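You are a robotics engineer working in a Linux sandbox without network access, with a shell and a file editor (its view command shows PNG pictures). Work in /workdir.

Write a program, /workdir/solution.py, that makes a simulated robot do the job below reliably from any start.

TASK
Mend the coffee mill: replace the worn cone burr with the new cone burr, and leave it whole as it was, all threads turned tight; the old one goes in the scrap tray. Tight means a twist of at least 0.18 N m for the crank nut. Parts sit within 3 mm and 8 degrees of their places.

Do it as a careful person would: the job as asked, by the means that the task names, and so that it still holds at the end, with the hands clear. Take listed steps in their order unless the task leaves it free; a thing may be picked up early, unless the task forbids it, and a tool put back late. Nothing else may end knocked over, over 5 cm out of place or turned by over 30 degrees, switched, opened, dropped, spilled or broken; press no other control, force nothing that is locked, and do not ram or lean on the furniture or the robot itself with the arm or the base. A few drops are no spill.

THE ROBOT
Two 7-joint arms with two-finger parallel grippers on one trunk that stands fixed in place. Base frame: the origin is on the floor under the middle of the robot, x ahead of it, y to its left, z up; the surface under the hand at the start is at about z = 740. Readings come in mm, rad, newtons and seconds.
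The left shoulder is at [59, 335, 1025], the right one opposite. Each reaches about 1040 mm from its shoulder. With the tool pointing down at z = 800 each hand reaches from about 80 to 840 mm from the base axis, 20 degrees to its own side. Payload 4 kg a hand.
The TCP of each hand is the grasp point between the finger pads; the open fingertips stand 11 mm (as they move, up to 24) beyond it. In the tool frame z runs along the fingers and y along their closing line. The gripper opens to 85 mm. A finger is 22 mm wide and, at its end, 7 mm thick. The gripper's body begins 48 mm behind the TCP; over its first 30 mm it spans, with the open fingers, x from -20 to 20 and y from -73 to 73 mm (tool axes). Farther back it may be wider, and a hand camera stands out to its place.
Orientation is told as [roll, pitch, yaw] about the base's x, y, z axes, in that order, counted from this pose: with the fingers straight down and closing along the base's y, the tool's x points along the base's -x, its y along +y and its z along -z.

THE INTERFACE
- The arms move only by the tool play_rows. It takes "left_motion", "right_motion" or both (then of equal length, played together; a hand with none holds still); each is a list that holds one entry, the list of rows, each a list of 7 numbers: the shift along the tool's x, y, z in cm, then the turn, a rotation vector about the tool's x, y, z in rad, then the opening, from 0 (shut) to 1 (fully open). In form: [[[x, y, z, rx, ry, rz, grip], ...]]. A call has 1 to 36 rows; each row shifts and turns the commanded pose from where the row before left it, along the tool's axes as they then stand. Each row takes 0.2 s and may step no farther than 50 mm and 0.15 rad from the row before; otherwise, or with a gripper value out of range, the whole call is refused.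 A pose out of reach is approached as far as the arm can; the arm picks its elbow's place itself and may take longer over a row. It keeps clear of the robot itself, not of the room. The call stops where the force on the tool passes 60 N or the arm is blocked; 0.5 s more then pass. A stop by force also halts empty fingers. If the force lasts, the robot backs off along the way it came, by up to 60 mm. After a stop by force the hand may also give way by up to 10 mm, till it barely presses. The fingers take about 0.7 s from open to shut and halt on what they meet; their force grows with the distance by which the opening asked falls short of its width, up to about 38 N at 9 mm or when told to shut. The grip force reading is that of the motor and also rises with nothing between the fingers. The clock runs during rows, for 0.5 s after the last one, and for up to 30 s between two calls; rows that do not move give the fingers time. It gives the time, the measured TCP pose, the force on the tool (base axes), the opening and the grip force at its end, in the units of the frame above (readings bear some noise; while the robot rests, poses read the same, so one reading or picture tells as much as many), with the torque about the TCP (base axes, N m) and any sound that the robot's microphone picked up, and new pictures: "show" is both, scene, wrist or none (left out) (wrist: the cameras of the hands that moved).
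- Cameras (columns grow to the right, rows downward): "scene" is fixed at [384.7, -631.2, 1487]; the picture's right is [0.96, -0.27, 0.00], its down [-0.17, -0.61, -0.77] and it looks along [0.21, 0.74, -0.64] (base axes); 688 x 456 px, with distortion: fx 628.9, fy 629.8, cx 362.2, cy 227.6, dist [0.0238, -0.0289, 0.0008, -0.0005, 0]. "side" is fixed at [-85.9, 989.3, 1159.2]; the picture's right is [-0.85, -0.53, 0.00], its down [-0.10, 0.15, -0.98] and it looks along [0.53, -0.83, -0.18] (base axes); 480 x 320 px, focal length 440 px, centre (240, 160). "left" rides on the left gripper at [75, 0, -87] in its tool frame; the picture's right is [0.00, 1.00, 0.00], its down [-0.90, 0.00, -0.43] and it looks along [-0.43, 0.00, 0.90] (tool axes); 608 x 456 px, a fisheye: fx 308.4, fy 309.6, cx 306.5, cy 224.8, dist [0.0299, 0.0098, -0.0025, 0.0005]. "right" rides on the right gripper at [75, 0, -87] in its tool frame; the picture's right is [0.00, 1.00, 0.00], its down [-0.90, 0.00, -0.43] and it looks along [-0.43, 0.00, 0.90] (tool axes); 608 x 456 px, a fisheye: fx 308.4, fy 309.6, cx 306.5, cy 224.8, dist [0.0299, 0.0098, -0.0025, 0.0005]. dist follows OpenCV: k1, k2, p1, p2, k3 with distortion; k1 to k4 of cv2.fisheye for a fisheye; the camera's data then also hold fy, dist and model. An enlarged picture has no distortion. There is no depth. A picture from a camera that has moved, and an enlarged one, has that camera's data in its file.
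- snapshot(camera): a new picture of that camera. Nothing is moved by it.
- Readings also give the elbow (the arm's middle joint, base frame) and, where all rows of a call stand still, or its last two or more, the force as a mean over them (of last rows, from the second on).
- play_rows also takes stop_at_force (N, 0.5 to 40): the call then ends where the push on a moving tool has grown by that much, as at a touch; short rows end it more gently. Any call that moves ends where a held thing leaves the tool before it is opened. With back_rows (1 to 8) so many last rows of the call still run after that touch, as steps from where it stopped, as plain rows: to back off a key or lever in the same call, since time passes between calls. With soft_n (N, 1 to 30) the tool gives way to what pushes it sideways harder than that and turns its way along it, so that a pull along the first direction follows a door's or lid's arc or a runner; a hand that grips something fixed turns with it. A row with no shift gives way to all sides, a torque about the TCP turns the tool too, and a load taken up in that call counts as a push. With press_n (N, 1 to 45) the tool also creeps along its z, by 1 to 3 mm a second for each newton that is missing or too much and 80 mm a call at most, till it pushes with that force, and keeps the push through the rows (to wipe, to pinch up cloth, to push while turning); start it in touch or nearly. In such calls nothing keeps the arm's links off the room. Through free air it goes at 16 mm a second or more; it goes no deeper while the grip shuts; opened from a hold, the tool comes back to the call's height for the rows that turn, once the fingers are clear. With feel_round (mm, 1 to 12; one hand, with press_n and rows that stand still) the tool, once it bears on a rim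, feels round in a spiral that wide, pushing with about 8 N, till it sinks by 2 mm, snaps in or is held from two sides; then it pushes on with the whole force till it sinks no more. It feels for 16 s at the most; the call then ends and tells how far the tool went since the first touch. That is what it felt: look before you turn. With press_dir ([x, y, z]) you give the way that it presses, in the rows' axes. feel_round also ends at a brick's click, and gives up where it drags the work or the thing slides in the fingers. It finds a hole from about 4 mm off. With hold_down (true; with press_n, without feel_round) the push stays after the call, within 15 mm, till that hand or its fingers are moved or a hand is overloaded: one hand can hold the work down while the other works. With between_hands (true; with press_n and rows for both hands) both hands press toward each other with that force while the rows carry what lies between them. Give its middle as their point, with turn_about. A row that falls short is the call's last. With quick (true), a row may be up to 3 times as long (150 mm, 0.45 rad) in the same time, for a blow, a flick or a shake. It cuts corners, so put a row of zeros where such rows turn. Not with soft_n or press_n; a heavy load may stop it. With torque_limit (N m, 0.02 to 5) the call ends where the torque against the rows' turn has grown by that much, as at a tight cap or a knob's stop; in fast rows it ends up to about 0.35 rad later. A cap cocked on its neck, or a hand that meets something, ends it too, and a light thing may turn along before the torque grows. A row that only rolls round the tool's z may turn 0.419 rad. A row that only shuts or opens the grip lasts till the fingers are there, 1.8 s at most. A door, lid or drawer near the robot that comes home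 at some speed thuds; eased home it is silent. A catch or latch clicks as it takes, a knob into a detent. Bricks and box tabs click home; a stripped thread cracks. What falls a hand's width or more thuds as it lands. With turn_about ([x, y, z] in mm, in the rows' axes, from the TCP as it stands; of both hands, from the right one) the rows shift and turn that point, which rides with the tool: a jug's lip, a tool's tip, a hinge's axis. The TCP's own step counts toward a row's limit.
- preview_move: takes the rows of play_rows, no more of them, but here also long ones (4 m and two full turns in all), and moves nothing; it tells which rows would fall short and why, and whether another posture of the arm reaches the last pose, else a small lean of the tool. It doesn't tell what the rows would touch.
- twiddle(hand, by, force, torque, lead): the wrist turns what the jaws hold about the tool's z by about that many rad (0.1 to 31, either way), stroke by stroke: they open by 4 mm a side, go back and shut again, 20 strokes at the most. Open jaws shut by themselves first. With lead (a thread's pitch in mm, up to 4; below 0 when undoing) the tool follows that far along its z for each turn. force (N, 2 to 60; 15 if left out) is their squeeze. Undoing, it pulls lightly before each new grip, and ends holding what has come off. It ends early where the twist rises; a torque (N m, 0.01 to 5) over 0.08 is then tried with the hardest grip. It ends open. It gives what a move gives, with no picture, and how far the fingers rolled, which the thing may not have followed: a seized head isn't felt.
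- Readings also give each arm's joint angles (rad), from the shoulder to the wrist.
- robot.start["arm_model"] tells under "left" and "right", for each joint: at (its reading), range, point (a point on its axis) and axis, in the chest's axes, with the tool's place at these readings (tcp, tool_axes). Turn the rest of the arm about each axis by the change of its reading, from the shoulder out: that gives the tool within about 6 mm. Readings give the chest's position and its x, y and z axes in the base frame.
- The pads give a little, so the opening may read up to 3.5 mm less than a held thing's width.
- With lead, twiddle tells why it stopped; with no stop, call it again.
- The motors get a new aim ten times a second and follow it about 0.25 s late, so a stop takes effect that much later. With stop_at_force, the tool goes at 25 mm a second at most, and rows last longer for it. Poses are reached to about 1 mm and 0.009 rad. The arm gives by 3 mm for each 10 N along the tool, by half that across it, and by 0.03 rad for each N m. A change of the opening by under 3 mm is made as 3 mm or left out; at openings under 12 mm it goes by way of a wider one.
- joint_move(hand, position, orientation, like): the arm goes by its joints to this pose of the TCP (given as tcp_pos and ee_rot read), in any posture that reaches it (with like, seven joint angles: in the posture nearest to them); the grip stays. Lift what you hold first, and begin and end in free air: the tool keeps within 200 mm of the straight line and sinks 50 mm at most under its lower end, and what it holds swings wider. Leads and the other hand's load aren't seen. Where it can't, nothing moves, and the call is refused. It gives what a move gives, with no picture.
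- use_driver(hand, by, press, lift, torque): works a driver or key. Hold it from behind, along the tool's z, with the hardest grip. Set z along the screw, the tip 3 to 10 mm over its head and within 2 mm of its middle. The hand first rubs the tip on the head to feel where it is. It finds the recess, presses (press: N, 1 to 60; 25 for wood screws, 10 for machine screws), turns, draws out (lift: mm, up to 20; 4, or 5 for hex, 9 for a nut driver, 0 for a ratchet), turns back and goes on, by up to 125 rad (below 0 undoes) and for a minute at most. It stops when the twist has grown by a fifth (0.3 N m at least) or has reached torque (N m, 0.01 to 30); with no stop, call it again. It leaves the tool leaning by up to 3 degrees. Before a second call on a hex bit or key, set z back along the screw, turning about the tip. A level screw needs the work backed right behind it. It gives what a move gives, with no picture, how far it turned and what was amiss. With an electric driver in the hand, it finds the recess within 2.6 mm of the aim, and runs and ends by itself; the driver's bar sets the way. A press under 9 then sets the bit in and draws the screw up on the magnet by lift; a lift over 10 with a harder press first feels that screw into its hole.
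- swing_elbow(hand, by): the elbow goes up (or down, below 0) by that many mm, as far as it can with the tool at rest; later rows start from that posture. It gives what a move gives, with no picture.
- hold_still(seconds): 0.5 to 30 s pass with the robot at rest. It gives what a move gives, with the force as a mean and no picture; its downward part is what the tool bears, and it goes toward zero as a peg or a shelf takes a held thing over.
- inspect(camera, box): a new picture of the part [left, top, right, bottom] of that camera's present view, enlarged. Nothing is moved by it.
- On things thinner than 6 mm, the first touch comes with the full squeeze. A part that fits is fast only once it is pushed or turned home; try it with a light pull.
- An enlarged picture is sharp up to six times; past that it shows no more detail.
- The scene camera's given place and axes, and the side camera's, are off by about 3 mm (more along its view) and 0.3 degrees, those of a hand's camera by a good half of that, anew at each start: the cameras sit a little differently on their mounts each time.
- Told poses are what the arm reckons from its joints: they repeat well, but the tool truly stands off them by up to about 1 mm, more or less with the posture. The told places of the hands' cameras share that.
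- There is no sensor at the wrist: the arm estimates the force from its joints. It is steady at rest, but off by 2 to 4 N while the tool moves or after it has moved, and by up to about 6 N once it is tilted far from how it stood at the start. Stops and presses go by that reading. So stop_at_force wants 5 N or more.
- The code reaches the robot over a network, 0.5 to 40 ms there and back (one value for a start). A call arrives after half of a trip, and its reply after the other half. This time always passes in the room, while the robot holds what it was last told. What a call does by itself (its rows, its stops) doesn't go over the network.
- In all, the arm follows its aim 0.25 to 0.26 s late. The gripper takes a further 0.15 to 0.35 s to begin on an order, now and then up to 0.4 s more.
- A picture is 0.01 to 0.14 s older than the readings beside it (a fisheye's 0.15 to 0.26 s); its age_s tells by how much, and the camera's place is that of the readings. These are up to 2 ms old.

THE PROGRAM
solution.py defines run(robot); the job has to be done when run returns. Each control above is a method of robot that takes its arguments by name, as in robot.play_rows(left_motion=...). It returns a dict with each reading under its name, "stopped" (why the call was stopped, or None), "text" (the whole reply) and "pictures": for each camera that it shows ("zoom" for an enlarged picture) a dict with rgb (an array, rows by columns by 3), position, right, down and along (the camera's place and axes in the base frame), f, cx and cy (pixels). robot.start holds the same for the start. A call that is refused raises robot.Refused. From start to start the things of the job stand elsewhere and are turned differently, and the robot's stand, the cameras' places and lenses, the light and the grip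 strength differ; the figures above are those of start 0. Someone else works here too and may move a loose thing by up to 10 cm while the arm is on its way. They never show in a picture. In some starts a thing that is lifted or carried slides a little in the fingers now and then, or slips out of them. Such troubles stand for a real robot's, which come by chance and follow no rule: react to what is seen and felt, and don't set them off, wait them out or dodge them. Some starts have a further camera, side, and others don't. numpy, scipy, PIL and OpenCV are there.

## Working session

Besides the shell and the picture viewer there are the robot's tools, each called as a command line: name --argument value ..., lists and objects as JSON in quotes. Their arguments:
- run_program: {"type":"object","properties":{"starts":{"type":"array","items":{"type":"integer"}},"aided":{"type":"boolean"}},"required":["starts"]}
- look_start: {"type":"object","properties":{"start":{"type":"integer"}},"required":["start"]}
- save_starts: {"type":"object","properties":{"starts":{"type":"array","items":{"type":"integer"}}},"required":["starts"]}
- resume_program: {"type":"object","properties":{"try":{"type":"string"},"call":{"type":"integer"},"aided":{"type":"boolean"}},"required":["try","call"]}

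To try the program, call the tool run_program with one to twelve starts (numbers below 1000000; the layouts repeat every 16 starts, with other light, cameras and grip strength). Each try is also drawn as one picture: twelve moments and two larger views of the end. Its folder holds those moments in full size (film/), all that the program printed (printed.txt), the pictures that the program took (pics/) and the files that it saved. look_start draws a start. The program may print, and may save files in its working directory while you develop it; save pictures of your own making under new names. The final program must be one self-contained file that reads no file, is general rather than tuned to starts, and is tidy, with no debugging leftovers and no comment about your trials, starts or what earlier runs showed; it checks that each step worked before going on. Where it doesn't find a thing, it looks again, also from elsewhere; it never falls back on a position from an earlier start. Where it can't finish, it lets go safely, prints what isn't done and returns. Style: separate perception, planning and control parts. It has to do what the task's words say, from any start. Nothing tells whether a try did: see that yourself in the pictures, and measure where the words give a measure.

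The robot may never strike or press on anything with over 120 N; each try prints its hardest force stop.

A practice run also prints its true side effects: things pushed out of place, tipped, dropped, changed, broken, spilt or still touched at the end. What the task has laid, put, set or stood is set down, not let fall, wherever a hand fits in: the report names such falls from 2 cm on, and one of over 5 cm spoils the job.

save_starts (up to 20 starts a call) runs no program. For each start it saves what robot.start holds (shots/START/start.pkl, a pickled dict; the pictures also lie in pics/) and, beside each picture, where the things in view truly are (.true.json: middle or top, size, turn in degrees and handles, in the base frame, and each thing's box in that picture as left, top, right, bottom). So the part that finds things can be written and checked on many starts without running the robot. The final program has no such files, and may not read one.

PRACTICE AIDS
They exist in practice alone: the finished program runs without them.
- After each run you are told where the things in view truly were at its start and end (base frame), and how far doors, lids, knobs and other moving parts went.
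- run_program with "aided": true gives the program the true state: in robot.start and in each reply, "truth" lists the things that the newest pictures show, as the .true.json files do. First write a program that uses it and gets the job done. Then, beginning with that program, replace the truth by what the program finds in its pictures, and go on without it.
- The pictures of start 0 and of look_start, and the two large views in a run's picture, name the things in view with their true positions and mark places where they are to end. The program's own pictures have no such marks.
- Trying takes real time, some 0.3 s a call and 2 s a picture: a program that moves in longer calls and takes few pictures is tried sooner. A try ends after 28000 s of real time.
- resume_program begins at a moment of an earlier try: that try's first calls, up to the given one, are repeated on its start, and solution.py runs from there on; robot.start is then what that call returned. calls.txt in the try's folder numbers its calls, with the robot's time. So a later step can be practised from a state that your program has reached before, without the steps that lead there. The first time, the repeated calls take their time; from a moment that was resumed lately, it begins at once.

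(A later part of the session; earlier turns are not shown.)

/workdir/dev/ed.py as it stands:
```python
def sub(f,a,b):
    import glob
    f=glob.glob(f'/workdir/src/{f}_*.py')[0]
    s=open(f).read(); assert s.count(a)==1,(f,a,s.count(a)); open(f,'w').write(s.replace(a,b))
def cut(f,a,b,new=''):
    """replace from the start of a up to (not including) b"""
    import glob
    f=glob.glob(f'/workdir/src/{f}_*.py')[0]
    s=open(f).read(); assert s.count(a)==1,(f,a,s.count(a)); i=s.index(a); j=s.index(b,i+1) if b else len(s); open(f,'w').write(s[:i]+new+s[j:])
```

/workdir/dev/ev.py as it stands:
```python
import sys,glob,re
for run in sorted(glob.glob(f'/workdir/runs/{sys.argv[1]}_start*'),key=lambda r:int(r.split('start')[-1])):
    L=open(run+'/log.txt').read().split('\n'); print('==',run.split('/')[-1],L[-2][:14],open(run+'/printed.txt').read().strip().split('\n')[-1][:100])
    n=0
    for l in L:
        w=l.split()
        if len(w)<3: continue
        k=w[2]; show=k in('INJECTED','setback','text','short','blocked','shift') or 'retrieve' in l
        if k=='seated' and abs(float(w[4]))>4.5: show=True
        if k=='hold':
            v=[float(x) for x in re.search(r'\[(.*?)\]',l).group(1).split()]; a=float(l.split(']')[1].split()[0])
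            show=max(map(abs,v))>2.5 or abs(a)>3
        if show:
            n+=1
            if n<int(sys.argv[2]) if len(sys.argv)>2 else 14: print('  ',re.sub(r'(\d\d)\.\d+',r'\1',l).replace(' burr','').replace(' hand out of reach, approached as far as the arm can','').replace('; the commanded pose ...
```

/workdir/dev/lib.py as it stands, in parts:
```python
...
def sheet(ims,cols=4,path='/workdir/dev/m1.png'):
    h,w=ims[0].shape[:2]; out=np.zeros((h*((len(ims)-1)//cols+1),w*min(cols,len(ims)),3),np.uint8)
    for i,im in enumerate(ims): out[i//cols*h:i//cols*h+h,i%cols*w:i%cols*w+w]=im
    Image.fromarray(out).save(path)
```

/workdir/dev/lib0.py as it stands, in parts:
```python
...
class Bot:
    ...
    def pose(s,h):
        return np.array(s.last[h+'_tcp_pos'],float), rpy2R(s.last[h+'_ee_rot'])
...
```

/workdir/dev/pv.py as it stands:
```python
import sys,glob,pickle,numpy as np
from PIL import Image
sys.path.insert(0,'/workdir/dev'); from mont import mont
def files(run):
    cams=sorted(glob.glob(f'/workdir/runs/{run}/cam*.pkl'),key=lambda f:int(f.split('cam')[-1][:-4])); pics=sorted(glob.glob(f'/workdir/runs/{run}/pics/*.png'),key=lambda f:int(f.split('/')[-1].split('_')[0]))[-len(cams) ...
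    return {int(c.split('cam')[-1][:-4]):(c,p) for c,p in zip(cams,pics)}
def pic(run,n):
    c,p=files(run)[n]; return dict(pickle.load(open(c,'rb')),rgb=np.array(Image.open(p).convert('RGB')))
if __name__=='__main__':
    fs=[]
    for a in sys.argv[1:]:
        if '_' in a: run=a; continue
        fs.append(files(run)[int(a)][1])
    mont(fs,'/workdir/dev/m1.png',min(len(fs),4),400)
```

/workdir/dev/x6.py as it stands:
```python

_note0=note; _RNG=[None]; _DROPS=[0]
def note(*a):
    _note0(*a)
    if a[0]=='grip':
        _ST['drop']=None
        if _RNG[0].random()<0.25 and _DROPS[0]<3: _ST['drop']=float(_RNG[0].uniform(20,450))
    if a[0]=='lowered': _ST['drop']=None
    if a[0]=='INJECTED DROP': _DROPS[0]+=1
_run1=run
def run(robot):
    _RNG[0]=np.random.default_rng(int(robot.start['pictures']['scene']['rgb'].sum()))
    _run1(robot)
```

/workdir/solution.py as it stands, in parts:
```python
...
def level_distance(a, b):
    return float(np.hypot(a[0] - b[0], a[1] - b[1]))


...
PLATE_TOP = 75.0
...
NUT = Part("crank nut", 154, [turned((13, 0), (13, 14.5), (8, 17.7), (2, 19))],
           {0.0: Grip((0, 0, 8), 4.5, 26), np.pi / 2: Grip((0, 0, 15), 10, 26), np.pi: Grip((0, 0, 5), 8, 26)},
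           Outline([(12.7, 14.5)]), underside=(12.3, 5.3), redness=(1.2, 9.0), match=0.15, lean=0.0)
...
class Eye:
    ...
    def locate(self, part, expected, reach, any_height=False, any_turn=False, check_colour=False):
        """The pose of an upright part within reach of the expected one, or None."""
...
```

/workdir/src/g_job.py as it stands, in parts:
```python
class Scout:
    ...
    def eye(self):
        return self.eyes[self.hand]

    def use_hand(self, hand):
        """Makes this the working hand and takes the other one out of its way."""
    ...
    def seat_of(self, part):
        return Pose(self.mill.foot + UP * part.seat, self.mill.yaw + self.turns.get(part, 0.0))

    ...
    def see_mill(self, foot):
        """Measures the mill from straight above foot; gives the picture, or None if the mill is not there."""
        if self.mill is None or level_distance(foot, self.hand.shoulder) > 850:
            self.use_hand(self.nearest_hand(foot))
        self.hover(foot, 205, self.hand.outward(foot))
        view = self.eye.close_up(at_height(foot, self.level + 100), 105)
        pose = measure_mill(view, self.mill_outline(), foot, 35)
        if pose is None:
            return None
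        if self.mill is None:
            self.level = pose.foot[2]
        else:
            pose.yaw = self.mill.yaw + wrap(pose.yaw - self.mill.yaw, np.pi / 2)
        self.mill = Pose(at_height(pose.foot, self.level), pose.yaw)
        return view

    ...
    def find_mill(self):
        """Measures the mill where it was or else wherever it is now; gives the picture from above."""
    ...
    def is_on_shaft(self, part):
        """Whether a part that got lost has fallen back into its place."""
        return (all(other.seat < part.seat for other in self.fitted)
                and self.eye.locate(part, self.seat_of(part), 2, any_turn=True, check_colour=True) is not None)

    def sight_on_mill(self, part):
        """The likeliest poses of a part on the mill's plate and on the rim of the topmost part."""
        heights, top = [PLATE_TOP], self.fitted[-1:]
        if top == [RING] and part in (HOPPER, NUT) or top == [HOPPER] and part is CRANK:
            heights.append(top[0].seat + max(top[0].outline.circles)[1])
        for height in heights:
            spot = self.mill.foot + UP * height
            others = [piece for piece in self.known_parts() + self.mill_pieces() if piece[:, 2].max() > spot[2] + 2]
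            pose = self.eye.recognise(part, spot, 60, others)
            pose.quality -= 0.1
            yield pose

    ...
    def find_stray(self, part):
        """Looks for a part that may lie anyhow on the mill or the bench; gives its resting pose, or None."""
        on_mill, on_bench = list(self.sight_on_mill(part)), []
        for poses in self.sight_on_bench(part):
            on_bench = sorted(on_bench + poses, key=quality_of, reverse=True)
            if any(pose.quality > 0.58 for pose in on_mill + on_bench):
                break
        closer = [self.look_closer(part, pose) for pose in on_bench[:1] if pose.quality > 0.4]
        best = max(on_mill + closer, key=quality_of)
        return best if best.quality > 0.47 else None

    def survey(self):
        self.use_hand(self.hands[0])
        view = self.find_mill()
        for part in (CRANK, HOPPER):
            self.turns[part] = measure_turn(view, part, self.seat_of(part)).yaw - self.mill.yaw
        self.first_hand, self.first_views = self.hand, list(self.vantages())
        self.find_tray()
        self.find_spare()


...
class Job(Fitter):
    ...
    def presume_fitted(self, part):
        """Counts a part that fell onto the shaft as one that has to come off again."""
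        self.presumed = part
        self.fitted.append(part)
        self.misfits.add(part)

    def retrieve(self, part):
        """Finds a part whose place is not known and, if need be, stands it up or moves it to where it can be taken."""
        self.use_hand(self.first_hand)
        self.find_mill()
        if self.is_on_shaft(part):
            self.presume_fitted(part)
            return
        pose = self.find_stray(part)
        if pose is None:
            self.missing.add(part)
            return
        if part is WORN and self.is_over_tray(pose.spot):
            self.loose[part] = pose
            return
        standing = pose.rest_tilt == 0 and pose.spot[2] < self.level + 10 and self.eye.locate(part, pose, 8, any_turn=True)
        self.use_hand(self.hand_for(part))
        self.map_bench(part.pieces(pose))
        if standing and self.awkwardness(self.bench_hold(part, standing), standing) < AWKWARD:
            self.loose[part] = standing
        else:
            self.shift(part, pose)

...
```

```bash
cd /workdir/dev; python3 - <<'EOF'
from ed import *
sub('g','''        heights, top = [PLATE_TOP]''','''        self.find_mill()
        heights, top = [PLATE_TOP]''')
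sub('g','''        on_mill, on_bench =''','''        self.use_hand(self.first_hand)
        on_mill, on_bench =''')
cut('g','''        return (all(other.seat < part.seat''','''
    def sight_on_mill''','''        if any(other.seat >= part.seat for other in self.fitted):
            return False
        self.find_mill()
        return self.eye.locate(part, self.seat_of(part), 2, any_turn=True, check_colour=part is NUT) is not None
''')
cut('g','''        self.use_hand(self.first_hand)
        self.find_mill()
        if self.is_on_shaft(part):''','''        if pose is None:
            self.missing''','''        pose = self.find_stray(part)
        if (pose is None or level_distance(pose.spot, self.mill.foot) < 10) and self.is_on_shaft(part):
            self.presume_fitted(part)
            return
''')
EOF
cd ..; cat src/[a-g]_*.py dev/spy.py dev/x6.py > solution.py; python3 -m py_compile solution.py; grep -n -A24 "def retrieve" src/g_job.py
```

```text
607:    def retrieve(self, part):
608-        """Finds a part whose place is not known and, if need be, stands it up or moves it to where it can be taken."""
609-        pose = self.find_stray(part)
610-        if (pose is None or level_distance(pose.spot, self.mill.foot) < 10) and self.is_on_shaft(part):
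611-            self.presume_fitted(part)
612-            return
613-        if pose is None:
614-            self.missing.add(part)
615-            return
616-        if part is WORN and self.is_over_tray(pose.spot):
617-            self.loose[part] = pose
618-            return
619-        standing = pose.rest_tilt == 0 and pose.spot[2] < self.level + 10 and self.eye.locate(part, pose, 8, any_turn=True)
620-        self.use_hand(self.hand_for(part))
621-        self.map_bench(part.pieces(pose))
622-        if standing and self.awkwardness(self.bench_hold(part, standing), standing) < AWKWARD:
623-            self.loose[part] = standing
624-        else:
625-            self.shift(part, pose)
626-
627-    def put_aside(self):
628-        """Gets rid of the held part: on a free place if that works, else on whatever is under it."""
629-        hand, hold = self.hand, self.hold
630-        tilt = np.sin(hold.twist) * round(hold.lean - hand.attitude.lean, 1)
631-        for again in range(3):
```

run_program --starts '[28,30,33,34,35,36,37,38]' --aided true

```text
start 28: the program ran to its end; ended at 1041 s after 351 calls; force stops 0; side effects: none; picture: runs/040_start28/film.png
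truly, at the start (base frame, mm): coffee mill middle [685.0, -74.0, 822.0], turned -81.0 degrees; cone burr middle [575.0, 76.0, 760.0], turned 50.0 degrees; ring burr middle [685.0, -74.0, 820.0], turned -81.0 degrees; mill hopper middle [685.0, -74.0, 855.0], turned -81.0 degrees; mill crank middle [692.0, -116.0, 903.0], turned -81.0 degrees; crank nut middle [685.0, -74.0, 903.0], turned -81.0 degrees; worn cone burr middle [685.0, -74.0, 826.0], turned -81.0 degrees; scrap tray top [525.0, -121.0, 744.0], turned -79.0 degrees; valve needle middle [661.0, 231.0, 798.0], turned -90.0 degrees; dome nut middle [391.0, 284.0, 749.0], turned -90.0 degrees; tower shelf middle [471.0, 324.0, 760.0], turned -90.0 degrees; upper post middle [661.0, 278.0, 811.0], turned -90.0 degrees; scrap tray middle [525.0, -121.0, 750.0], turned -79.0 degrees; tower shelf middle [561.0, 324.0, 760.0], turned -90.0 degrees; shelf rest middle [516.0, 324.0, 747.0], turned -90.0 degrees; piston seal middle [581.0, -221.0, 744.0], turned -90.0 degrees
truly, at the end (base frame, mm): coffee mill middle [685.0, -74.0, 822.0], turned -81.0 degrees; cone burr middle [685.0, -74.0, 826.0], turned 44.0 degrees; ring burr middle [685.0, -73.0, 820.0], turned -80.0 degrees; mill hopper middle [686.0, -74.0, 855.0], turned -81.0 degrees; mill crank middle [690.0, -115.0, 903.0], turned -84.0 degrees; crank nut middle [685.0, -74.0, 903.0], turned -107.0 degrees; worn cone burr middle [528.0, -119.0, 764.0], turned -86.0 degrees; scrap tray top [525.0, -121.0, 744.0], turned -79.0 degrees; scrap tray middle [525.0, -121.0, 750.0], turned -79.0 degrees; valve needle middle [661.0, 231.0, 798.0], turned -90.0 degrees; piston seal middle [581.0, -221.0, 744.0], turned -90.0 degrees; dome nut middle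 [391.0, 364.0, 749.0], turned -90.0 degrees; lower post middle [661.0, 416.0, 818.0], turned -90.0 degrees; tower base middle [586.0, 584.0, 761.0], turned -90.0 degrees; tower shelf middle [471.0, 324.0, 760.0], turned -90.0 degrees; upper post middle [661.0, 278.0, 811.0], turned -90.0 degrees
The mill is mended.

start 30: the program ran to its end; ended at 1175 s after 402 calls; force stops 0; side effects: none; picture: runs/040_start30/film.png
truly, at the start (base frame, mm): coffee mill middle [660.0, -12.0, 822.0], turned -88.0 degrees; cone burr middle [620.0, 139.0, 760.0], turned -170.0 degrees; ring burr middle [660.0, -12.0, 820.0], turned -88.0 degrees; mill hopper middle [660.0, -12.0, 855.0], turned -88.0 degrees; mill crank middle [662.0, -54.0, 903.0], turned -88.0 degrees; crank nut middle [660.0, -12.0, 903.0], turned -88.0 degrees; worn cone burr middle [660.0, -12.0, 826.0], turned -88.0 degrees; scrap tray top [502.0, -5.0, 744.0], turned -40.0 degrees; piston seal middle [531.0, -171.0, 744.0], turned -90.0 degrees; piston seal middle [531.0, -256.0, 744.0], turned -90.0 degrees; valve needle middle [611.0, 281.0, 798.0], turned -90.0 degrees; scrap tray middle [502.0, -5.0, 750.0], turned -40.0 degrees; spacer ring middle [621.0, -171.0, 744.0], turned -90.0 degrees; piston collar middle [621.0, -256.0, 748.0], turned -90.0 degrees; upper post middle [611.0, 328.0, 811.0], turned -90.0 degrees; tower shelf middle [421.0, 374.0, 760.0], turned -90.0 degrees
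truly, at the end (base frame, mm): coffee mill middle [660.0, -12.0, 822.0], turned -88.0 degrees; cone burr middle [660.0, -12.0, 826.0], turned -176.0 degrees; ring burr middle [661.0, -12.0, 820.0], turned -88.0 degrees; mill hopper middle [660.0, -12.0, 855.0], turned -89.0 degrees; mill crank middle [659.0, -53.0, 903.0], turned -92.0 degrees; crank nut middle [660.0, -12.0, 903.0], turned 39.0 degrees; worn cone burr middle [502.0, -4.0, 764.0], turned -78.0 degrees; scrap tray top [502.0, -5.0, 744.0], turned -40.0 degrees; scrap tray middle [502.0, -5.0, 750.0], turned -40.0 degrees; piston seal middle [531.0, -171.0, 744.0], turned -90.0 degrees; lower post middle [611.0, 466.0, 818.0], turned -90.0 degrees; lower post middle [611.0, 420.0, 818.0], turned -90.0 degrees; spacer ring middle [621.0, -171.0, 744.0], turned -90.0 degrees; tower shelf middle [421.0, 374.0, 760.0], turned -90.0 degrees; dome nut middle [341.0, 414.0, 749.0], turned -90.0 degrees; upper post middle [611.0, 374.0, 811.0], turned -90.0 degrees
The mill is mended.

start 33: the program ran to its end; ended at 1038 s after 330 calls; force stops 0; side effects: none; picture: runs/040_start33/film.png
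truly, at the start (base frame, mm): coffee mill middle [678.0, -29.0, 822.0], turned -145.0 degrees; cone burr middle [514.0, -56.0, 760.0], turned 49.0 degrees; ring burr middle [678.0, -29.0, 820.0], turned -145.0 degrees; mill hopper middle [678.0, -29.0, 855.0], turned -145.0 degrees; mill crank middle [644.0, -54.0, 903.0], turned -145.0 degrees; crank nut middle [678.0, -29.0, 903.0], turned -145.0 degrees; worn cone burr middle [678.0, -29.0, 826.0], turned -145.0 degrees; scrap tray top [516.0, 54.0, 744.0], turned -90.0 degrees; valve needle middle [611.0, 231.0, 798.0], turned -90.0 degrees; upper post middle [611.0, 278.0, 811.0], turned -90.0 degrees; tower shelf middle [421.0, 324.0, 760.0], turned -90.0 degrees; dome nut middle [341.0, 284.0, 749.0], turned -90.0 degrees; tower shelf middle [511.0, 324.0, 760.0], turned -90.0 degrees; upper post middle [611.0, 324.0, 811.0], turned -90.0 degrees; scrap tray middle [516.0, 54.0, 750.0], turned -90.0 degrees; shelf rest middle [466.0, 324.0, 747.0], turned -90.0 degrees
truly, at the end (base frame, mm): coffee mill middle [678.0, -29.0, 822.0], turned -145.0 degrees; cone burr middle [679.0, -29.0, 826.0], turned 47.0 degrees; ring burr middle [679.0, -29.0, 820.0], turned -143.0 degrees; mill hopper middle [679.0, -29.0, 855.0], turned -144.0 degrees; mill crank middle [643.0, -51.0, 903.0], turned -149.0 degrees; crank nut middle [678.0, -29.0, 903.0], turned -160.0 degrees; worn cone burr middle [519.0, 53.0, 764.0], turned -130.0 degrees; scrap tray top [516.0, 54.0, 744.0], turned -90.0 degrees; scrap tray middle [516.0, 54.0, 750.0], turned -90.0 degrees; valve needle middle [611.0, 231.0, 798.0], turned -90.0 degrees; lower post middle [611.0, 416.0, 818.0], turned -90.0 degrees; tower base middle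 [536.0, 584.0, 761.0], turned -90.0 degrees; piston seal middle [531.0, -221.0, 744.0], turned -90.0 degrees; lower post middle [611.0, 370.0, 818.0], turned -90.0 degrees; upper post middle [611.0, 278.0, 811.0], turned -90.0 degrees; tower shelf middle [421.0, 324.0, 760.0], turned -90.0 degrees
The mill is mended.

start 34: the program ran to its end; ended at 1583 s after 624 calls; force stops 0; side effects: none; picture: runs/040_start34/film.png
truly, at the start (base frame, mm): coffee mill middle [641.0, 39.0, 822.0], turned -69.0 degrees; cone burr middle [500.0, -150.0, 760.0], turned 129.0 degrees; ring burr middle [641.0, 39.0, 820.0], turned -69.0 degrees; mill hopper middle [641.0, 39.0, 855.0], turned -69.0 degrees; mill crank middle [656.0, 0.0, 903.0], turned -69.0 degrees; crank nut middle [641.0, 39.0, 903.0], turned -69.0 degrees; worn cone burr middle [641.0, 39.0, 826.0], turned -69.0 degrees; scrap tray top [485.0, -6.0, 744.0], turned 98.0 degrees; piston seal middle [531.0, -221.0, 744.0], turned -90.0 degrees; piston seal middle [531.0, -306.0, 744.0], turned -90.0 degrees; spacer ring middle [621.0, -221.0, 744.0], turned -90.0 degrees; piston collar middle [621.0, -306.0, 748.0], turned -90.0 degrees; piston middle [716.0, -221.0, 804.0], turned -90.0 degrees; valve needle middle [611.0, 231.0, 798.0], turned -90.0 degrees; cylinder liner middle [716.0, -311.0, 772.0], turned -90.0 degrees; spare group head middle [606.0, -486.0, 819.0], turned -90.0 degrees
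truly, at the end (base frame, mm): coffee mill middle [641.0, 39.0, 822.0], turned -69.0 degrees; cone burr middle [641.0, 40.0, 826.0], turned 155.0 degrees; ring burr middle [641.0, 39.0, 820.0], turned -66.0 degrees; mill hopper middle [641.0, 40.0, 855.0], turned -69.0 degrees; mill crank middle [294.0, 81.0, 759.0], turned -20.0 degrees; crank nut middle [555.0, -101.0, 749.0], turned -91.0 degrees; worn cone burr middle [490.0, 0.0, 764.0], turned -74.0 degrees; scrap tray top [485.0, -6.0, 744.0], turned 98.0 degrees; scrap tray middle [485.0, -6.0, 750.0], turned 98.0 degrees; valve needle middle [611.0, 231.0, 798.0], turned -90.0 degrees; lower post middle [611.0, 416.0, 818.0], turned -90.0 degrees; tower base middle [536.0, 584.0, 761.0], turned -90.0 degrees; piston seal middle [531.0, -221.0, 744.0], turned -90.0 degrees; lower post middle [611.0, 370.0, 818.0], turned -90.0 degrees; upper post middle [611.0, 278.0, 811.0], turned -90.0 degrees; tower shelf middle [421.0, 324.0, 760.0], turned -90.0 degrees
Gave up: the crank is not between the fingers
Not done: the crank is not fitted properly; the crank nut is not fitted properly

start 35: the program ran to its end; ended at 1115 s after 497 calls; force stops 0; side effects: cm worn was dropped, not set down; picture: runs/040_start35/film.png
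truly, at the start (base frame, mm): coffee mill middle [674.0, 25.0, 822.0], turned -48.0 degrees; cone burr middle [606.0, 173.0, 760.0], turned 102.0 degrees; ring burr middle [674.0, 25.0, 820.0], turned -48.0 degrees; mill hopper middle [674.0, 25.0, 855.0], turned -48.0 degrees; mill crank middle [702.0, -6.0, 903.0], turned -48.0 degrees; crank nut middle [674.0, 25.0, 903.0], turned -48.0 degrees; worn cone burr middle [674.0, 25.0, 826.0], turned -48.0 degrees; scrap tray top [441.0, 35.0, 744.0], turned -90.0 degrees; piston seal middle [531.0, -206.0, 744.0], turned -90.0 degrees; piston seal middle [531.0, -121.0, 744.0], turned -90.0 degrees; piston collar middle [621.0, -206.0, 748.0], turned -90.0 degrees; spacer ring middle [621.0, -121.0, 744.0], turned -90.0 degrees; scrap tray middle [441.0, 35.0, 750.0], turned -90.0 degrees; valve needle middle [611.0, 331.0, 798.0], turned -90.0 degrees; spare group head middle [606.0, -386.0, 819.0], turned -90.0 degrees; upper post middle [611.0, 378.0, 811.0], turned -90.0 degrees
truly, at the end (base frame, mm): coffee mill middle [674.0, 26.0, 822.0], turned -49.0 degrees; cone burr middle [583.0, -11.0, 752.0], turned 162.0 degrees; ring burr middle [519.0, 188.0, 754.0], turned -9.0 degrees; mill hopper middle [434.0, -281.0, 769.0], turned -77.0 degrees; mill crank middle [411.0, -124.0, 759.0], turned -21.0 degrees; crank nut middle [541.0, 104.0, 749.0], turned -38.0 degrees; worn cone burr middle [624.0, 33.0, 834.0], turned -53.0 degrees; scrap tray top [441.0, 35.0, 744.0], turned -90.0 degrees; scrap tray middle [441.0, 35.0, 750.0], turned -90.0 degrees; piston seal middle [531.0, -121.0, 744.0], turned -90.0 degrees; spacer ring middle [621.0, -121.0, 744.0], turned -90.0 degrees; piston seal middle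 [531.0, -206.0, 744.0], turned -90.0 degrees; piston middle [716.0, -121.0, 804.0], turned -90.0 degrees; piston collar middle [621.0, -206.0, 748.0], turned -90.0 degrees; spare group head middle [606.0, -386.0, 819.0], turned -90.0 degrees; cylinder liner middle [716.0, -211.0, 772.0], turned -90.0 degrees
Gave up: something is in the way of the new cone burr
Not done: the new cone burr is not fitted properly; the ring burr is not fitted properly; the hopper is not fitted properly; the crank is not fitted properly; the crank nut is not fitted properly; the worn cone burr is not in the scrap tray

start 36: the program ran to its end; ended at 1473 s after 673 calls; force stops 0; side effects: none; picture: runs/040_start36/film.png
truly, at the start (base frame, mm): coffee mill middle [658.0, -40.0, 822.0], turned -102.0 degrees; cone burr middle [467.0, -61.0, 760.0], turned -69.0 degrees; ring burr middle [658.0, -40.0, 820.0], turned -102.0 degrees; mill hopper middle [658.0, -40.0, 855.0], turned -102.0 degrees; mill crank middle [650.0, -81.0, 903.0], turned -102.0 degrees; crank nut middle [658.0, -40.0, 903.0], turned -102.0 degrees; worn cone burr middle [658.0, -40.0, 826.0], turned -102.0 degrees; scrap tray top [497.0, 48.0, 744.0], turned 1.0 degrees; valve needle middle [611.0, 281.0, 798.0], turned -90.0 degrees; scrap tray middle [497.0, 48.0, 750.0], turned 1.0 degrees; upper post middle [611.0, 328.0, 811.0], turned -90.0 degrees; tower shelf middle [421.0, 374.0, 760.0], turned -90.0 degrees; dome nut middle [341.0, 334.0, 749.0], turned -90.0 degrees; upper post middle [611.0, 374.0, 811.0], turned -90.0 degrees; tower shelf middle [511.0, 374.0, 760.0], turned -90.0 degrees; shelf rest middle [466.0, 374.0, 747.0], turned -90.0 degrees
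truly, at the end (base frame, mm): coffee mill middle [658.0, -40.0, 822.0], turned -102.0 degrees; cone burr middle [659.0, -39.0, 826.0], turned -44.0 degrees; ring burr middle [658.0, -39.0, 820.0], turned 72.0 degrees; mill hopper middle [659.0, -39.0, 855.0], turned -102.0 degrees; mill crank middle [314.0, -28.0, 759.0], turned -61.0 degrees; crank nut middle [376.0, -102.0, 749.0], turned -165.0 degrees; worn cone burr middle [498.0, 48.0, 764.0], turned -87.0 degrees; scrap tray top [497.0, 48.0, 744.0], turned 1.0 degrees; scrap tray middle [497.0, 48.0, 750.0], turned 1.0 degrees; piston seal middle [531.0, -171.0, 744.0], turned -90.0 degrees; lower post middle [611.0, 466.0, 818.0], turned -90.0 degrees; lower post middle [611.0, 420.0, 818.0], turned -90.0 degrees; spacer ring middle [621.0, -171.0, 744.0], turned -90.0 degrees; tower shelf middle [421.0, 374.0, 760.0], turned -90.0 degrees; dome nut middle [341.0, 414.0, 749.0], turned -90.0 degrees; upper post middle [611.0, 374.0, 811.0], turned -90.0 degrees
Gave up: the crank is not between the fingers
Not done: the crank is not fitted properly; the crank nut is not fitted properly

start 37: the program ran to its end; ended at 883 s after 374 calls; force stops 0; side effects: none; picture: runs/040_start37/film.png
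truly, at the start (base frame, mm): coffee mill middle [669.0, 15.0, 822.0], turned -52.0 degrees; cone burr middle [520.0, -127.0, 760.0], turned 49.0 degrees; ring burr middle [669.0, 15.0, 820.0], turned -52.0 degrees; mill hopper middle [669.0, 15.0, 855.0], turned -52.0 degrees; mill crank middle [695.0, -18.0, 903.0], turned -52.0 degrees; crank nut middle [669.0, 15.0, 903.0], turned -52.0 degrees; worn cone burr middle [669.0, 15.0, 826.0], turned -52.0 degrees; scrap tray top [496.0, -8.0, 744.0], turned 1.0 degrees; piston seal middle [531.0, -221.0, 744.0], turned -90.0 degrees; valve needle middle [611.0, 231.0, 798.0], turned -90.0 degrees; piston seal middle [531.0, -306.0, 744.0], turned -90.0 degrees; scrap tray middle [496.0, -8.0, 750.0], turned 1.0 degrees; upper post middle [611.0, 278.0, 811.0], turned -90.0 degrees; tower shelf middle [421.0, 324.0, 760.0], turned -90.0 degrees; spacer ring middle [621.0, -221.0, 744.0], turned -90.0 degrees; upper post middle [611.0, 324.0, 811.0], turned -90.0 degrees
truly, at the end (base frame, mm): coffee mill middle [669.0, 15.0, 822.0], turned -52.0 degrees; cone burr middle [520.0, -127.0, 760.0], turned 49.0 degrees; ring burr middle [669.0, 16.0, 820.0], turned -52.0 degrees; mill hopper middle [585.0, -51.0, 769.0], turned -53.0 degrees; mill crank middle [352.0, 69.0, 759.0], turned -21.0 degrees; crank nut middle [422.0, -123.0, 749.0], turned -75.0 degrees; worn cone burr middle [669.0, 15.0, 826.0], turned -52.0 degrees; scrap tray top [496.0, -8.0, 744.0], turned 1.0 degrees; scrap tray middle [496.0, -8.0, 750.0], turned 1.0 degrees; valve needle middle [611.0, 231.0, 798.0], turned -90.0 degrees; piston seal middle [531.0, -221.0, 744.0], turned -90.0 degrees; spare group head middle [606.0, -486.0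, 819.0], turned -90.0 degrees; upper post middle [611.0, 278.0, 811.0], turned -90.0 degrees; spacer ring middle [621.0, -221.0, 744.0], turned -90.0 degrees; piston middle [716.0, -221.0, 804.0], turned -90.0 degrees; upper post middle [611.0, 324.0, 811.0], turned -90.0 degrees
Gave up: something is in the way of the hopper
Not done: the new cone burr is not fitted properly; the hopper is not fitted properly; the crank is not fitted properly; the crank nut is not fitted properly; the worn cone burr is not in the scrap tray

start 38: the program ran to its end; ended at 1080 s after 351 calls; force stops 0; side effects: none; picture: runs/040_start38/film.png
truly, at the start (base frame, mm): coffee mill middle [676.0, 18.0, 822.0], turned -86.0 degrees; cone burr middle [444.0, -35.0, 760.0], turned -92.0 degrees; ring burr middle [676.0, 18.0, 820.0], turned -86.0 degrees; mill hopper middle [676.0, 18.0, 855.0], turned -86.0 degrees; mill crank middle [679.0, -24.0, 903.0], turned -86.0 degrees; crank nut middle [676.0, 18.0, 903.0], turned -86.0 degrees; worn cone burr middle [676.0, 18.0, 826.0], turned -86.0 degrees; scrap tray top [516.0, 54.0, 744.0], turned -90.0 degrees; valve needle middle [611.0, 231.0, 798.0], turned -90.0 degrees; piston seal middle [531.0, -221.0, 744.0], turned -90.0 degrees; tower shelf middle [421.0, 324.0, 760.0], turned -90.0 degrees; upper post middle [611.0, 278.0, 811.0], turned -90.0 degrees; dome nut middle [341.0, 284.0, 749.0], turned -90.0 degrees; tower shelf middle [511.0, 324.0, 760.0], turned -90.0 degrees; upper post middle [611.0, 324.0, 811.0], turned -90.0 degrees; shelf rest middle [466.0, 324.0, 747.0], turned -90.0 degrees
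truly, at the end (base frame, mm): coffee mill middle [676.0, 18.0, 822.0], turned -86.0 degrees; cone burr middle [676.0, 18.0, 826.0], turned -75.0 degrees; ring burr middle [676.0, 18.0, 820.0], turned -73.0 degrees; mill hopper middle [676.0, 18.0, 855.0], turned -85.0 degrees; mill crank middle [676.0, -24.0, 903.0], turned -89.0 degrees; crank nut middle [676.0, 18.0, 903.0], turned -120.0 degrees; worn cone burr middle [518.0, 54.0, 764.0], turned -92.0 degrees; scrap tray top [516.0, 54.0, 744.0], turned -90.0 degrees; scrap tray middle [516.0, 54.0, 750.0], turned -90.0 degrees; valve needle middle [611.0, 231.0, 798.0], turned -90.0 degrees; piston seal middle [531.0, -221.0, 744.0], turned -90.0 degrees; spare group head middle [606.0, -486.0, 819.0], turned -90.0 degrees; upper post middle [611.0, 278.0, 811.0], turned -90.0 degrees; spacer ring middle [621.0, -221.0, 744.0], turned -90.0 degrees; piston middle [716.0, -221.0, 804.0], turned -90.0 degrees; upper post middle [611.0, 324.0, 811.0], turned -90.0 degrees
The mill is mended.
```

```bash
cd /workdir; python3 dev/ev.py 040 16 | grep -v -E "feel_round|slipped" | sed 's/STEP //; s/setback //' | cut -c1-125
```

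```text
== 040_start28 350 1041s end  The mill is mended.
   8 24s blocked [420 520 1120] [2.60 0.00 1.50]  [-1.10 0.50 -0.60] 
   118 438s INJECTED DROP [477 -276 865] 
   125 457s hopper retrieve  <T 483 -280 z740 y-144 t0>
   215 610s ring the ring is not between the fingers  <T 482 93 z740 y-57 t0>
   222 625s ring retrieve  <T 549 75 z740 y-56 t0>
== 040_start30 399 1175s end  The mill is mended.
   99 448s INJECTED DROP [427 79 950] 
   104 459s crank retrieve  <T 386 69 z734 y-117 t77>
   117 479s shift crank right [378 29 772] [-0.44 -0.60 0.00] True 200  <T 386 69 z734 y-117 t77>
   230 697s INJECTED DROP [289 114 916] 
   236 712s ring retrieve  <T 290 116 z740 y-36 t0>
   287 794s INJECTED DROP [417 124 950] 
   292 804s hopper retrieve  <T 425 133 z740 y-58 t0>
== 040_start33 329 1038s end  The mill is mended.
   96 399s INJECTED DROP [380 -287 825] 
   102 415s crank retrieve  <T 463 -263 z740 y-162 t0>
== 040_start34 622 1583s end  Not done: the crank is not fitted properly; the crank nut is not fitted properly
   160 533s INJECTED DROP [635 40 909] 
   193 593s new cone the new cone is not where it was  <T 569 -162 z740 y126 t0>
   199 604s new cone retrieve  <T 569 -162 z740 y126 t0>
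   292 780s INJECTED DROP [363 47 937] 
   298 792s crank retrieve  <T 297 80 z740 y-20 t0>
   317 836s shift crank right [260 94 775] [1.23 0.00 -0.00] False 1102  <T 297 80 z740 y-20 t0>
   324 856s crank the crank is not between the fingers  <T 297 80 z740 y-20 t0>
   331 872s crank retrieve  <T 296 80 z740 y-20 t0>
   350 915s shift crank right [259 94 775] [1.23 0.00 -0.00] False 1165  <T 296 80 z740 y-20 t0>
   357 935s crank the crank is not between the fingers  <T 296 80 z740 y-20 t0>
   364 951s crank retrieve  <T 296 80 z740 y-20 t0>
   383 994s shift crank right [259 94 775] [1.23 0.00 -0.00] False 1165  <T 296 80 z740 y-20 t0>
== 040_start35 494 1115s end  Not done: the new cone burr is not fitted properly; the ring burr is not fitted properly; the h
   154 501s INJECTED DROP [496 35 966] 
   158 509s worn cone retrieve  <T 614 28 z814 y-50 t0>
   206 584s INJECTED DROP [669 28 931] 
   229 627s worn cone retrieve  <T 614 28 z814 y-50 t0>
   262 667s INJECTED DROP [548 -35 968] 
   266 675s new cone retrieve  <T 583 -11 z726 y162 t105>
   278 689s shift new cone left [590 -2.56 767] [0.67 -0.30 -0.00] False 2126  <T 583 -11 z726 y162 t105>
   285 705s new cone something is in the way of the new cone  <T 583 -11 z726 y162 t105>
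   291 720s new cone retrieve  <T 583 -11 z726 y162 t105>
   303 734s shift new cone left [590 -2.56 767] [0.67 -0.30 -0.00] False 2124  <T 583 -11 z726 y162 t105>
   310 752s new cone something is in the way of the new cone  <T 583 -11 z726 y162 t105>
   316 767s new cone retrieve  <T 583 -11 z726 y162 t105>
== 040_start36 670 1473s end  Not done: the crank is not fitted properly; the crank nut is not fitted properly
   74 370s text heard: thud / stopped in row 14 (right hand): the held thing left the tool 
   78 375s crank nut retrieve  <T 374 -105 z735 y-82 t90>
   93 393s shift crank nut right [383 -101 767] [0.18 -0.60 0.00] True 23  <T 374 -105 z735 y-82 t90>
   98 408s blocked [383 -101 767] [-0.38 -1.96 -2.35]  [2.40 0.60 1.20] 
   102 414s INJECTED DROP [383 -102 965] 
   106 424s crank nut retrieve  <T 287 -94 z736 y87 t90>
   137 456s shift crank nut right [297 -93 767] [-0.03 -0.60 0.00] True 81  <T 287 -94 z736 y87 t90>
   145 475s INJECTED DROP [299 -95 966] 
   149 485s crank nut retrieve  <T 376 -102 z740 y-165 t0>
   179 522s hold crank [0.66 0.02 -3.48] -1.19  <T 649 -80 z913 y-102 t1>
   222 600s INJECTED DROP [459 -138 946] 
== 040_start37 372 883s end  Not done: the new cone burr is not fitted properly; the hopper is not fitted properly; the crank
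   91 386s hold crank [0.21 0.02 -5.09] 0.59  <T 694 -17 z912 y-52 t1>
   116 434s INJECTED DROP [587 -76 982] 
   120 442s hopper retrieve  <T 585 -69 z720 y-41 t155>
   134 462s shift hopper left [575 -76 806] [0.60 0.00 0.00] False 194  <T 585 -69 z720 y-41 t155>
   142 480s INJECTED DROP [575 -76 974] 
   146 491s hopper retrieve  <T 585 -51 z737 y-53 t177>
   159 508s shift hopper left [584 -50 806] [-0.45 -0.00 -0.00] False 1017  <T 585 -51 z737 y-53 t177>
   166 524s hopper something is in the way of the hopper  <T 585 -51 z737 y-53 t177>
   172 535s hopper retrieve  <T 585 -51 z737 y-53 t177>
   185 553s shift hopper left [584 -50 806] [-0.38 -0.00 0.00] False 1109  <T 585 -51 z737 y-53 t177>
   192 568s hopper something is in the way of the hopper  <T 585 -51 z737 y-53 t177>
   198 580s hopper retrieve  <T 585 -51 z737 y-53 t177>
   210 597s shift hopper left [584 -51 806] [-0.38 -0.00 0.00] False 1035  <T 585 -51 z737 y-53 t177>
== 040_start38 351 1080s end  The mill is mended.
   94 390s hold crank [0.64 -0.00 -2.77] -0.53  <T 678 -24 z914 y-86 t1>
   259 711s blocked [680 -62 920] [1.13 -2.67 2.81]  [-0.30 -4.50 3.70] 
   261 711s hold crank [-1.65 -0.01 8.70] 0.60  <T 682 -25 z886 y-82 t5>
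   261 711s crank the crank did not go down to its seat  <T 682 -25 z886 y-82 t5>
```

```bash
cd /workdir; awk '$1>=298 && $1<=331' runs/040_start34/log.txt | cut -c1-170; awk '$1>=222' runs/040_start36/log.txt | grep -E "INJ|setback|shift|grip|measure crank \[" | head -24| cut -c1-150; python3 dev/pv.py 040_start34 311 312 313
```

```text
298 792s mill [641.44 39.23 739.22] 20.70 0.96 0.81  <T 641 39 z740 y-69 t0>
298 792s STEP crank retrieve  <T 297 80 z740 y-20 t0>
303 808s mill [641.34 38.93 739.09] 20.65 0.95 0.86  <T 641 39 z740 y-69 t0>
304 808s recognise crank [641.34 38.93 814.53] [584.81 21.27 814.53] 268.72 -76.78 0.36 0.97  <T 297 80 z740 y-20 t0>
305 808s recognise crank [641.34 38.93 865.53] [607.78 30.10 865.53] 304.81 -76.78 0.46 1.27  <T 297 80 z740 y-20 t0>
308 814s recognise crank [318.00 76.00 739.53] [298.57 83.07 739.53] 340.91 0.00 0.71 1.11  <T 297 80 z740 y-20 t0>
309 814s recognise crank [250.00 104.00 739.53] [297.70 84.57 739.53] 340.91 0.00 0.70 1.11  <T 297 80 z740 y-20 t0>
309 814s cover crank [0.74 0.73]  <T 297 80 z740 y-20 t0>
312 821s recognise crank [298.57 83.07 739.53] [298.57 81.30 739.53] 160.43 0.00 0.76 1.11  <T 297 80 z740 y-20 t0>
313 821s measure crank [338.05 68.74 745.45] 0.37 0.23 1.11  <T 297 80 z740 y-20 t0>
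317 836s shift crank right [260.88 94.70 775.06] [1.23 0.00 -0.00] False 1102.22  <T 297 80 z740 y-20 t0>
323 854s grip crank 0.00 26.10 [-0.48 0.30 -0.86]  <T 297 80 z740 y-20 t0>
324 856s setback crank the crank is not between the fingers  <T 297 80 z740 y-20 t0>
331 872s mill [641.26 39.11 739.27] 20.72 0.97 0.77  <T 641 39 z740 y-69 t0>
331 872s STEP crank retrieve  <T 296 80 z740 y-20 t0>
222 600s INJECTED DROP [459.90 -138.40 946.70] 
222 605s setback ring burr a part slipped out of the fingers  <T 657 -40 z914 y-102 t1>
239 630s shift ring burr right [499.32 -134.74 778.36] [1.38 0.00 -0.00] False 1332.14  <T 501 -129 z729 y169 t90>
245 649s grip ring burr 55.60 42.90 [-0.12 0.44 0.14]  <T 501 -129 z729 y169 t90>
267 686s shift ring burr right [430.65 -238.75 778.82] [1.24 1.00 -0.00] True 115.83  <T 436 -222 z728 y159 t90>
273 706s grip ring burr 55.90 42.50 [-1.15 -0.65 1.28]  <T 436 -222 z728 y159 t90>
294 747s grip worn cone burr 15.60 42.60 [0.81 0.46 0.54]  <T 658 -40 z806 y-102 t0>
313 782s grip new cone burr 15.60 42.60 [-0.77 -1.28 -0.36]  <T 467 -61 z740 y-69 t0>
333 824s grip ring burr 55.90 42.70 [-0.68 0.13 -0.19]  <T 350 -185 z740 y158 t0>
357 873s grip hopper 19.90 43.00 [-0.24 0.14 -0.34]  <T 614 140 z740 y-84 t0>
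378 911s measure crank [299.46 28.08 739.00] 0.88 0.99 1.08  <T 340 20 z740 y-11 t0>
382 918s grip crank 0.00 34.10 [0.19 0.58 0.85]  <T 340 20 z740 y-11 t0>
383 919s setback crank the crank is not between the fingers  <T 340 20 z740 y-11 t0>
405 952s measure crank [333.74 -56.07 741.98] 0.44 0.27 1.08  <T 310 -20 z740 y-61 t0>
409 962s shift crank right [287.70 13.17 776.95] [0.53 -0.30 -0.00] False 25.74  <T 310 -20 z740 y-61 t0>
415 979s grip crank 0.00 34.90 [1.80 1.03 0.25]  <T 310 -20 z740 y-61 t0>
416 980s setback crank the crank is not between the fingers  <T 310 -20 z740 y-61 t0>
434 1011s measure crank [333.44 -55.43 743.52] 0.43 0.28 1.08  <T 310 -20 z740 y-61 t0>
436 1015s shift crank right [294.40 17.32 776.85] [0.53 -0.60 -0.00] False 24.87  <T 310 -20 z740 y-61 t0>
442 1033s grip crank 0.00 28.60 [-0.20 -0.12 -1.15]  <T 310 -20 z740 y-61 t0>
443 1034s setback crank the crank is not between the fingers  <T 310 -20 z740 y-61 t0>
462 1065s measure crank [333.07 -55.70 743.05] 0.43 0.29 1.08  <T 310 -20 z740 y-61 t0>
464 1070s shift crank right [287.44 12.30 776.95] [0.53 -0.30 -0.00] False 25.67  <T 310 -20 z740 y-61 t0>
471 1088s grip crank 0.00 34.00 [-0.84 -1.20 0.85]  <T 310 -20 z740 y-61 t0>Traceback (most recent call last):
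  File "/workdir/dev/pv.py", line 13, in <module>
    fs.append(files(run)[int(a)][1])
              ~~~~~~~~~~^^^^^^^^
KeyError: 311
```

```bash
cd /workdir; awk '$1>=158 && $1<=190' runs/040_start35/log.txt | grep -E "recog|measure|cover" | head -6| cut -c1-170; awk '$1>=146 && $1<=166' runs/040_start37/log.txt | grep -E "recog|measure|cover|shift|block|short" | cut -c1-170; cd dev; python3 - <<'EOF'
from pv import *
from lib import sheet
import numpy as np, cv2
ims=[]
for run,ns in (('040_start35',(161,269)),('040_start37',(149,156))):
    F=files(run)
    for n in ns:
        n=min(k for k in F if k>=n and 'zoom' in F[k][1]); ims.append(cv2.resize(pic(run,n)['rgb'],(400,400)))
sheet(ims,4)
EOF
```

```text
161 511s recognise worn cone burr [674.16 24.70 813.85] [686.06 -11.00 813.85] 124.33 103.71 0.30 1.19  <T 614 28 z814 y-50 t0>
164 515s recognise worn cone burr [-70.00 520.00 738.85] [-41.67 542.67 738.85] 216.58 103.71 0.15 1.18  <T 614 28 z814 y-50 t0>
165 515s recognise worn cone burr [616.00 -520.00 738.85] [618.27 -550.60 738.85] 0.00 0.00 0.49 1.60  <T 614 28 z814 y-50 t0>
166 515s recognise worn cone burr [716.00 520.00 738.85] [725.63 504.70 738.85] 348.93 103.71 0.46 1.10  <T 614 28 z814 y-50 t0>
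166 515s cover worn cone burr [0.00 0.00 0.08]  <T 614 28 z814 y-50 t0>
169 519s recognise worn cone burr [622.00 -442.00 738.85] [625.40 -441.43 738.85] 28.07 103.71 0.42 1.95  <T 614 28 z814 y-50 t0>
149 492s recognise hopper [669.95 15.60 815.25] [717.95 -44.40 815.25] 216.58 91.67 0.22 0.94  <T 585 -51 z737 y-53 t177>
150 492s recognise hopper [669.95 15.60 833.45] [653.45 15.60 833.45] 332.89 91.67 0.45 1.48  <T 585 -51 z737 y-53 t177>
153 498s recognise hopper [582.00 -54.00 740.25] [586.50 -45.00 740.25] 192.51 152.98 0.65 1.25  <T 585 -51 z737 y-53 t177>
154 498s recognise hopper [612.00 -520.00 740.25] [601.50 -545.50 740.25] 72.19 91.67 0.66 1.48  <T 585 -51 z737 y-53 t177>
154 498s cover hopper [0.78 0.00]  <T 585 -51 z737 y-53 t177>
157 505s recognise hopper [586.50 -45.00 740.25] [595.50 -55.50 740.25] 64.17 152.98 0.63 1.12  <T 585 -51 z737 y-53 t177>
159 508s shift hopper left [584.87 -50.35 806.99] [-0.45 -0.00 -0.00] False 1017.15  <T 585 -51 z737 y-53 t177>
```

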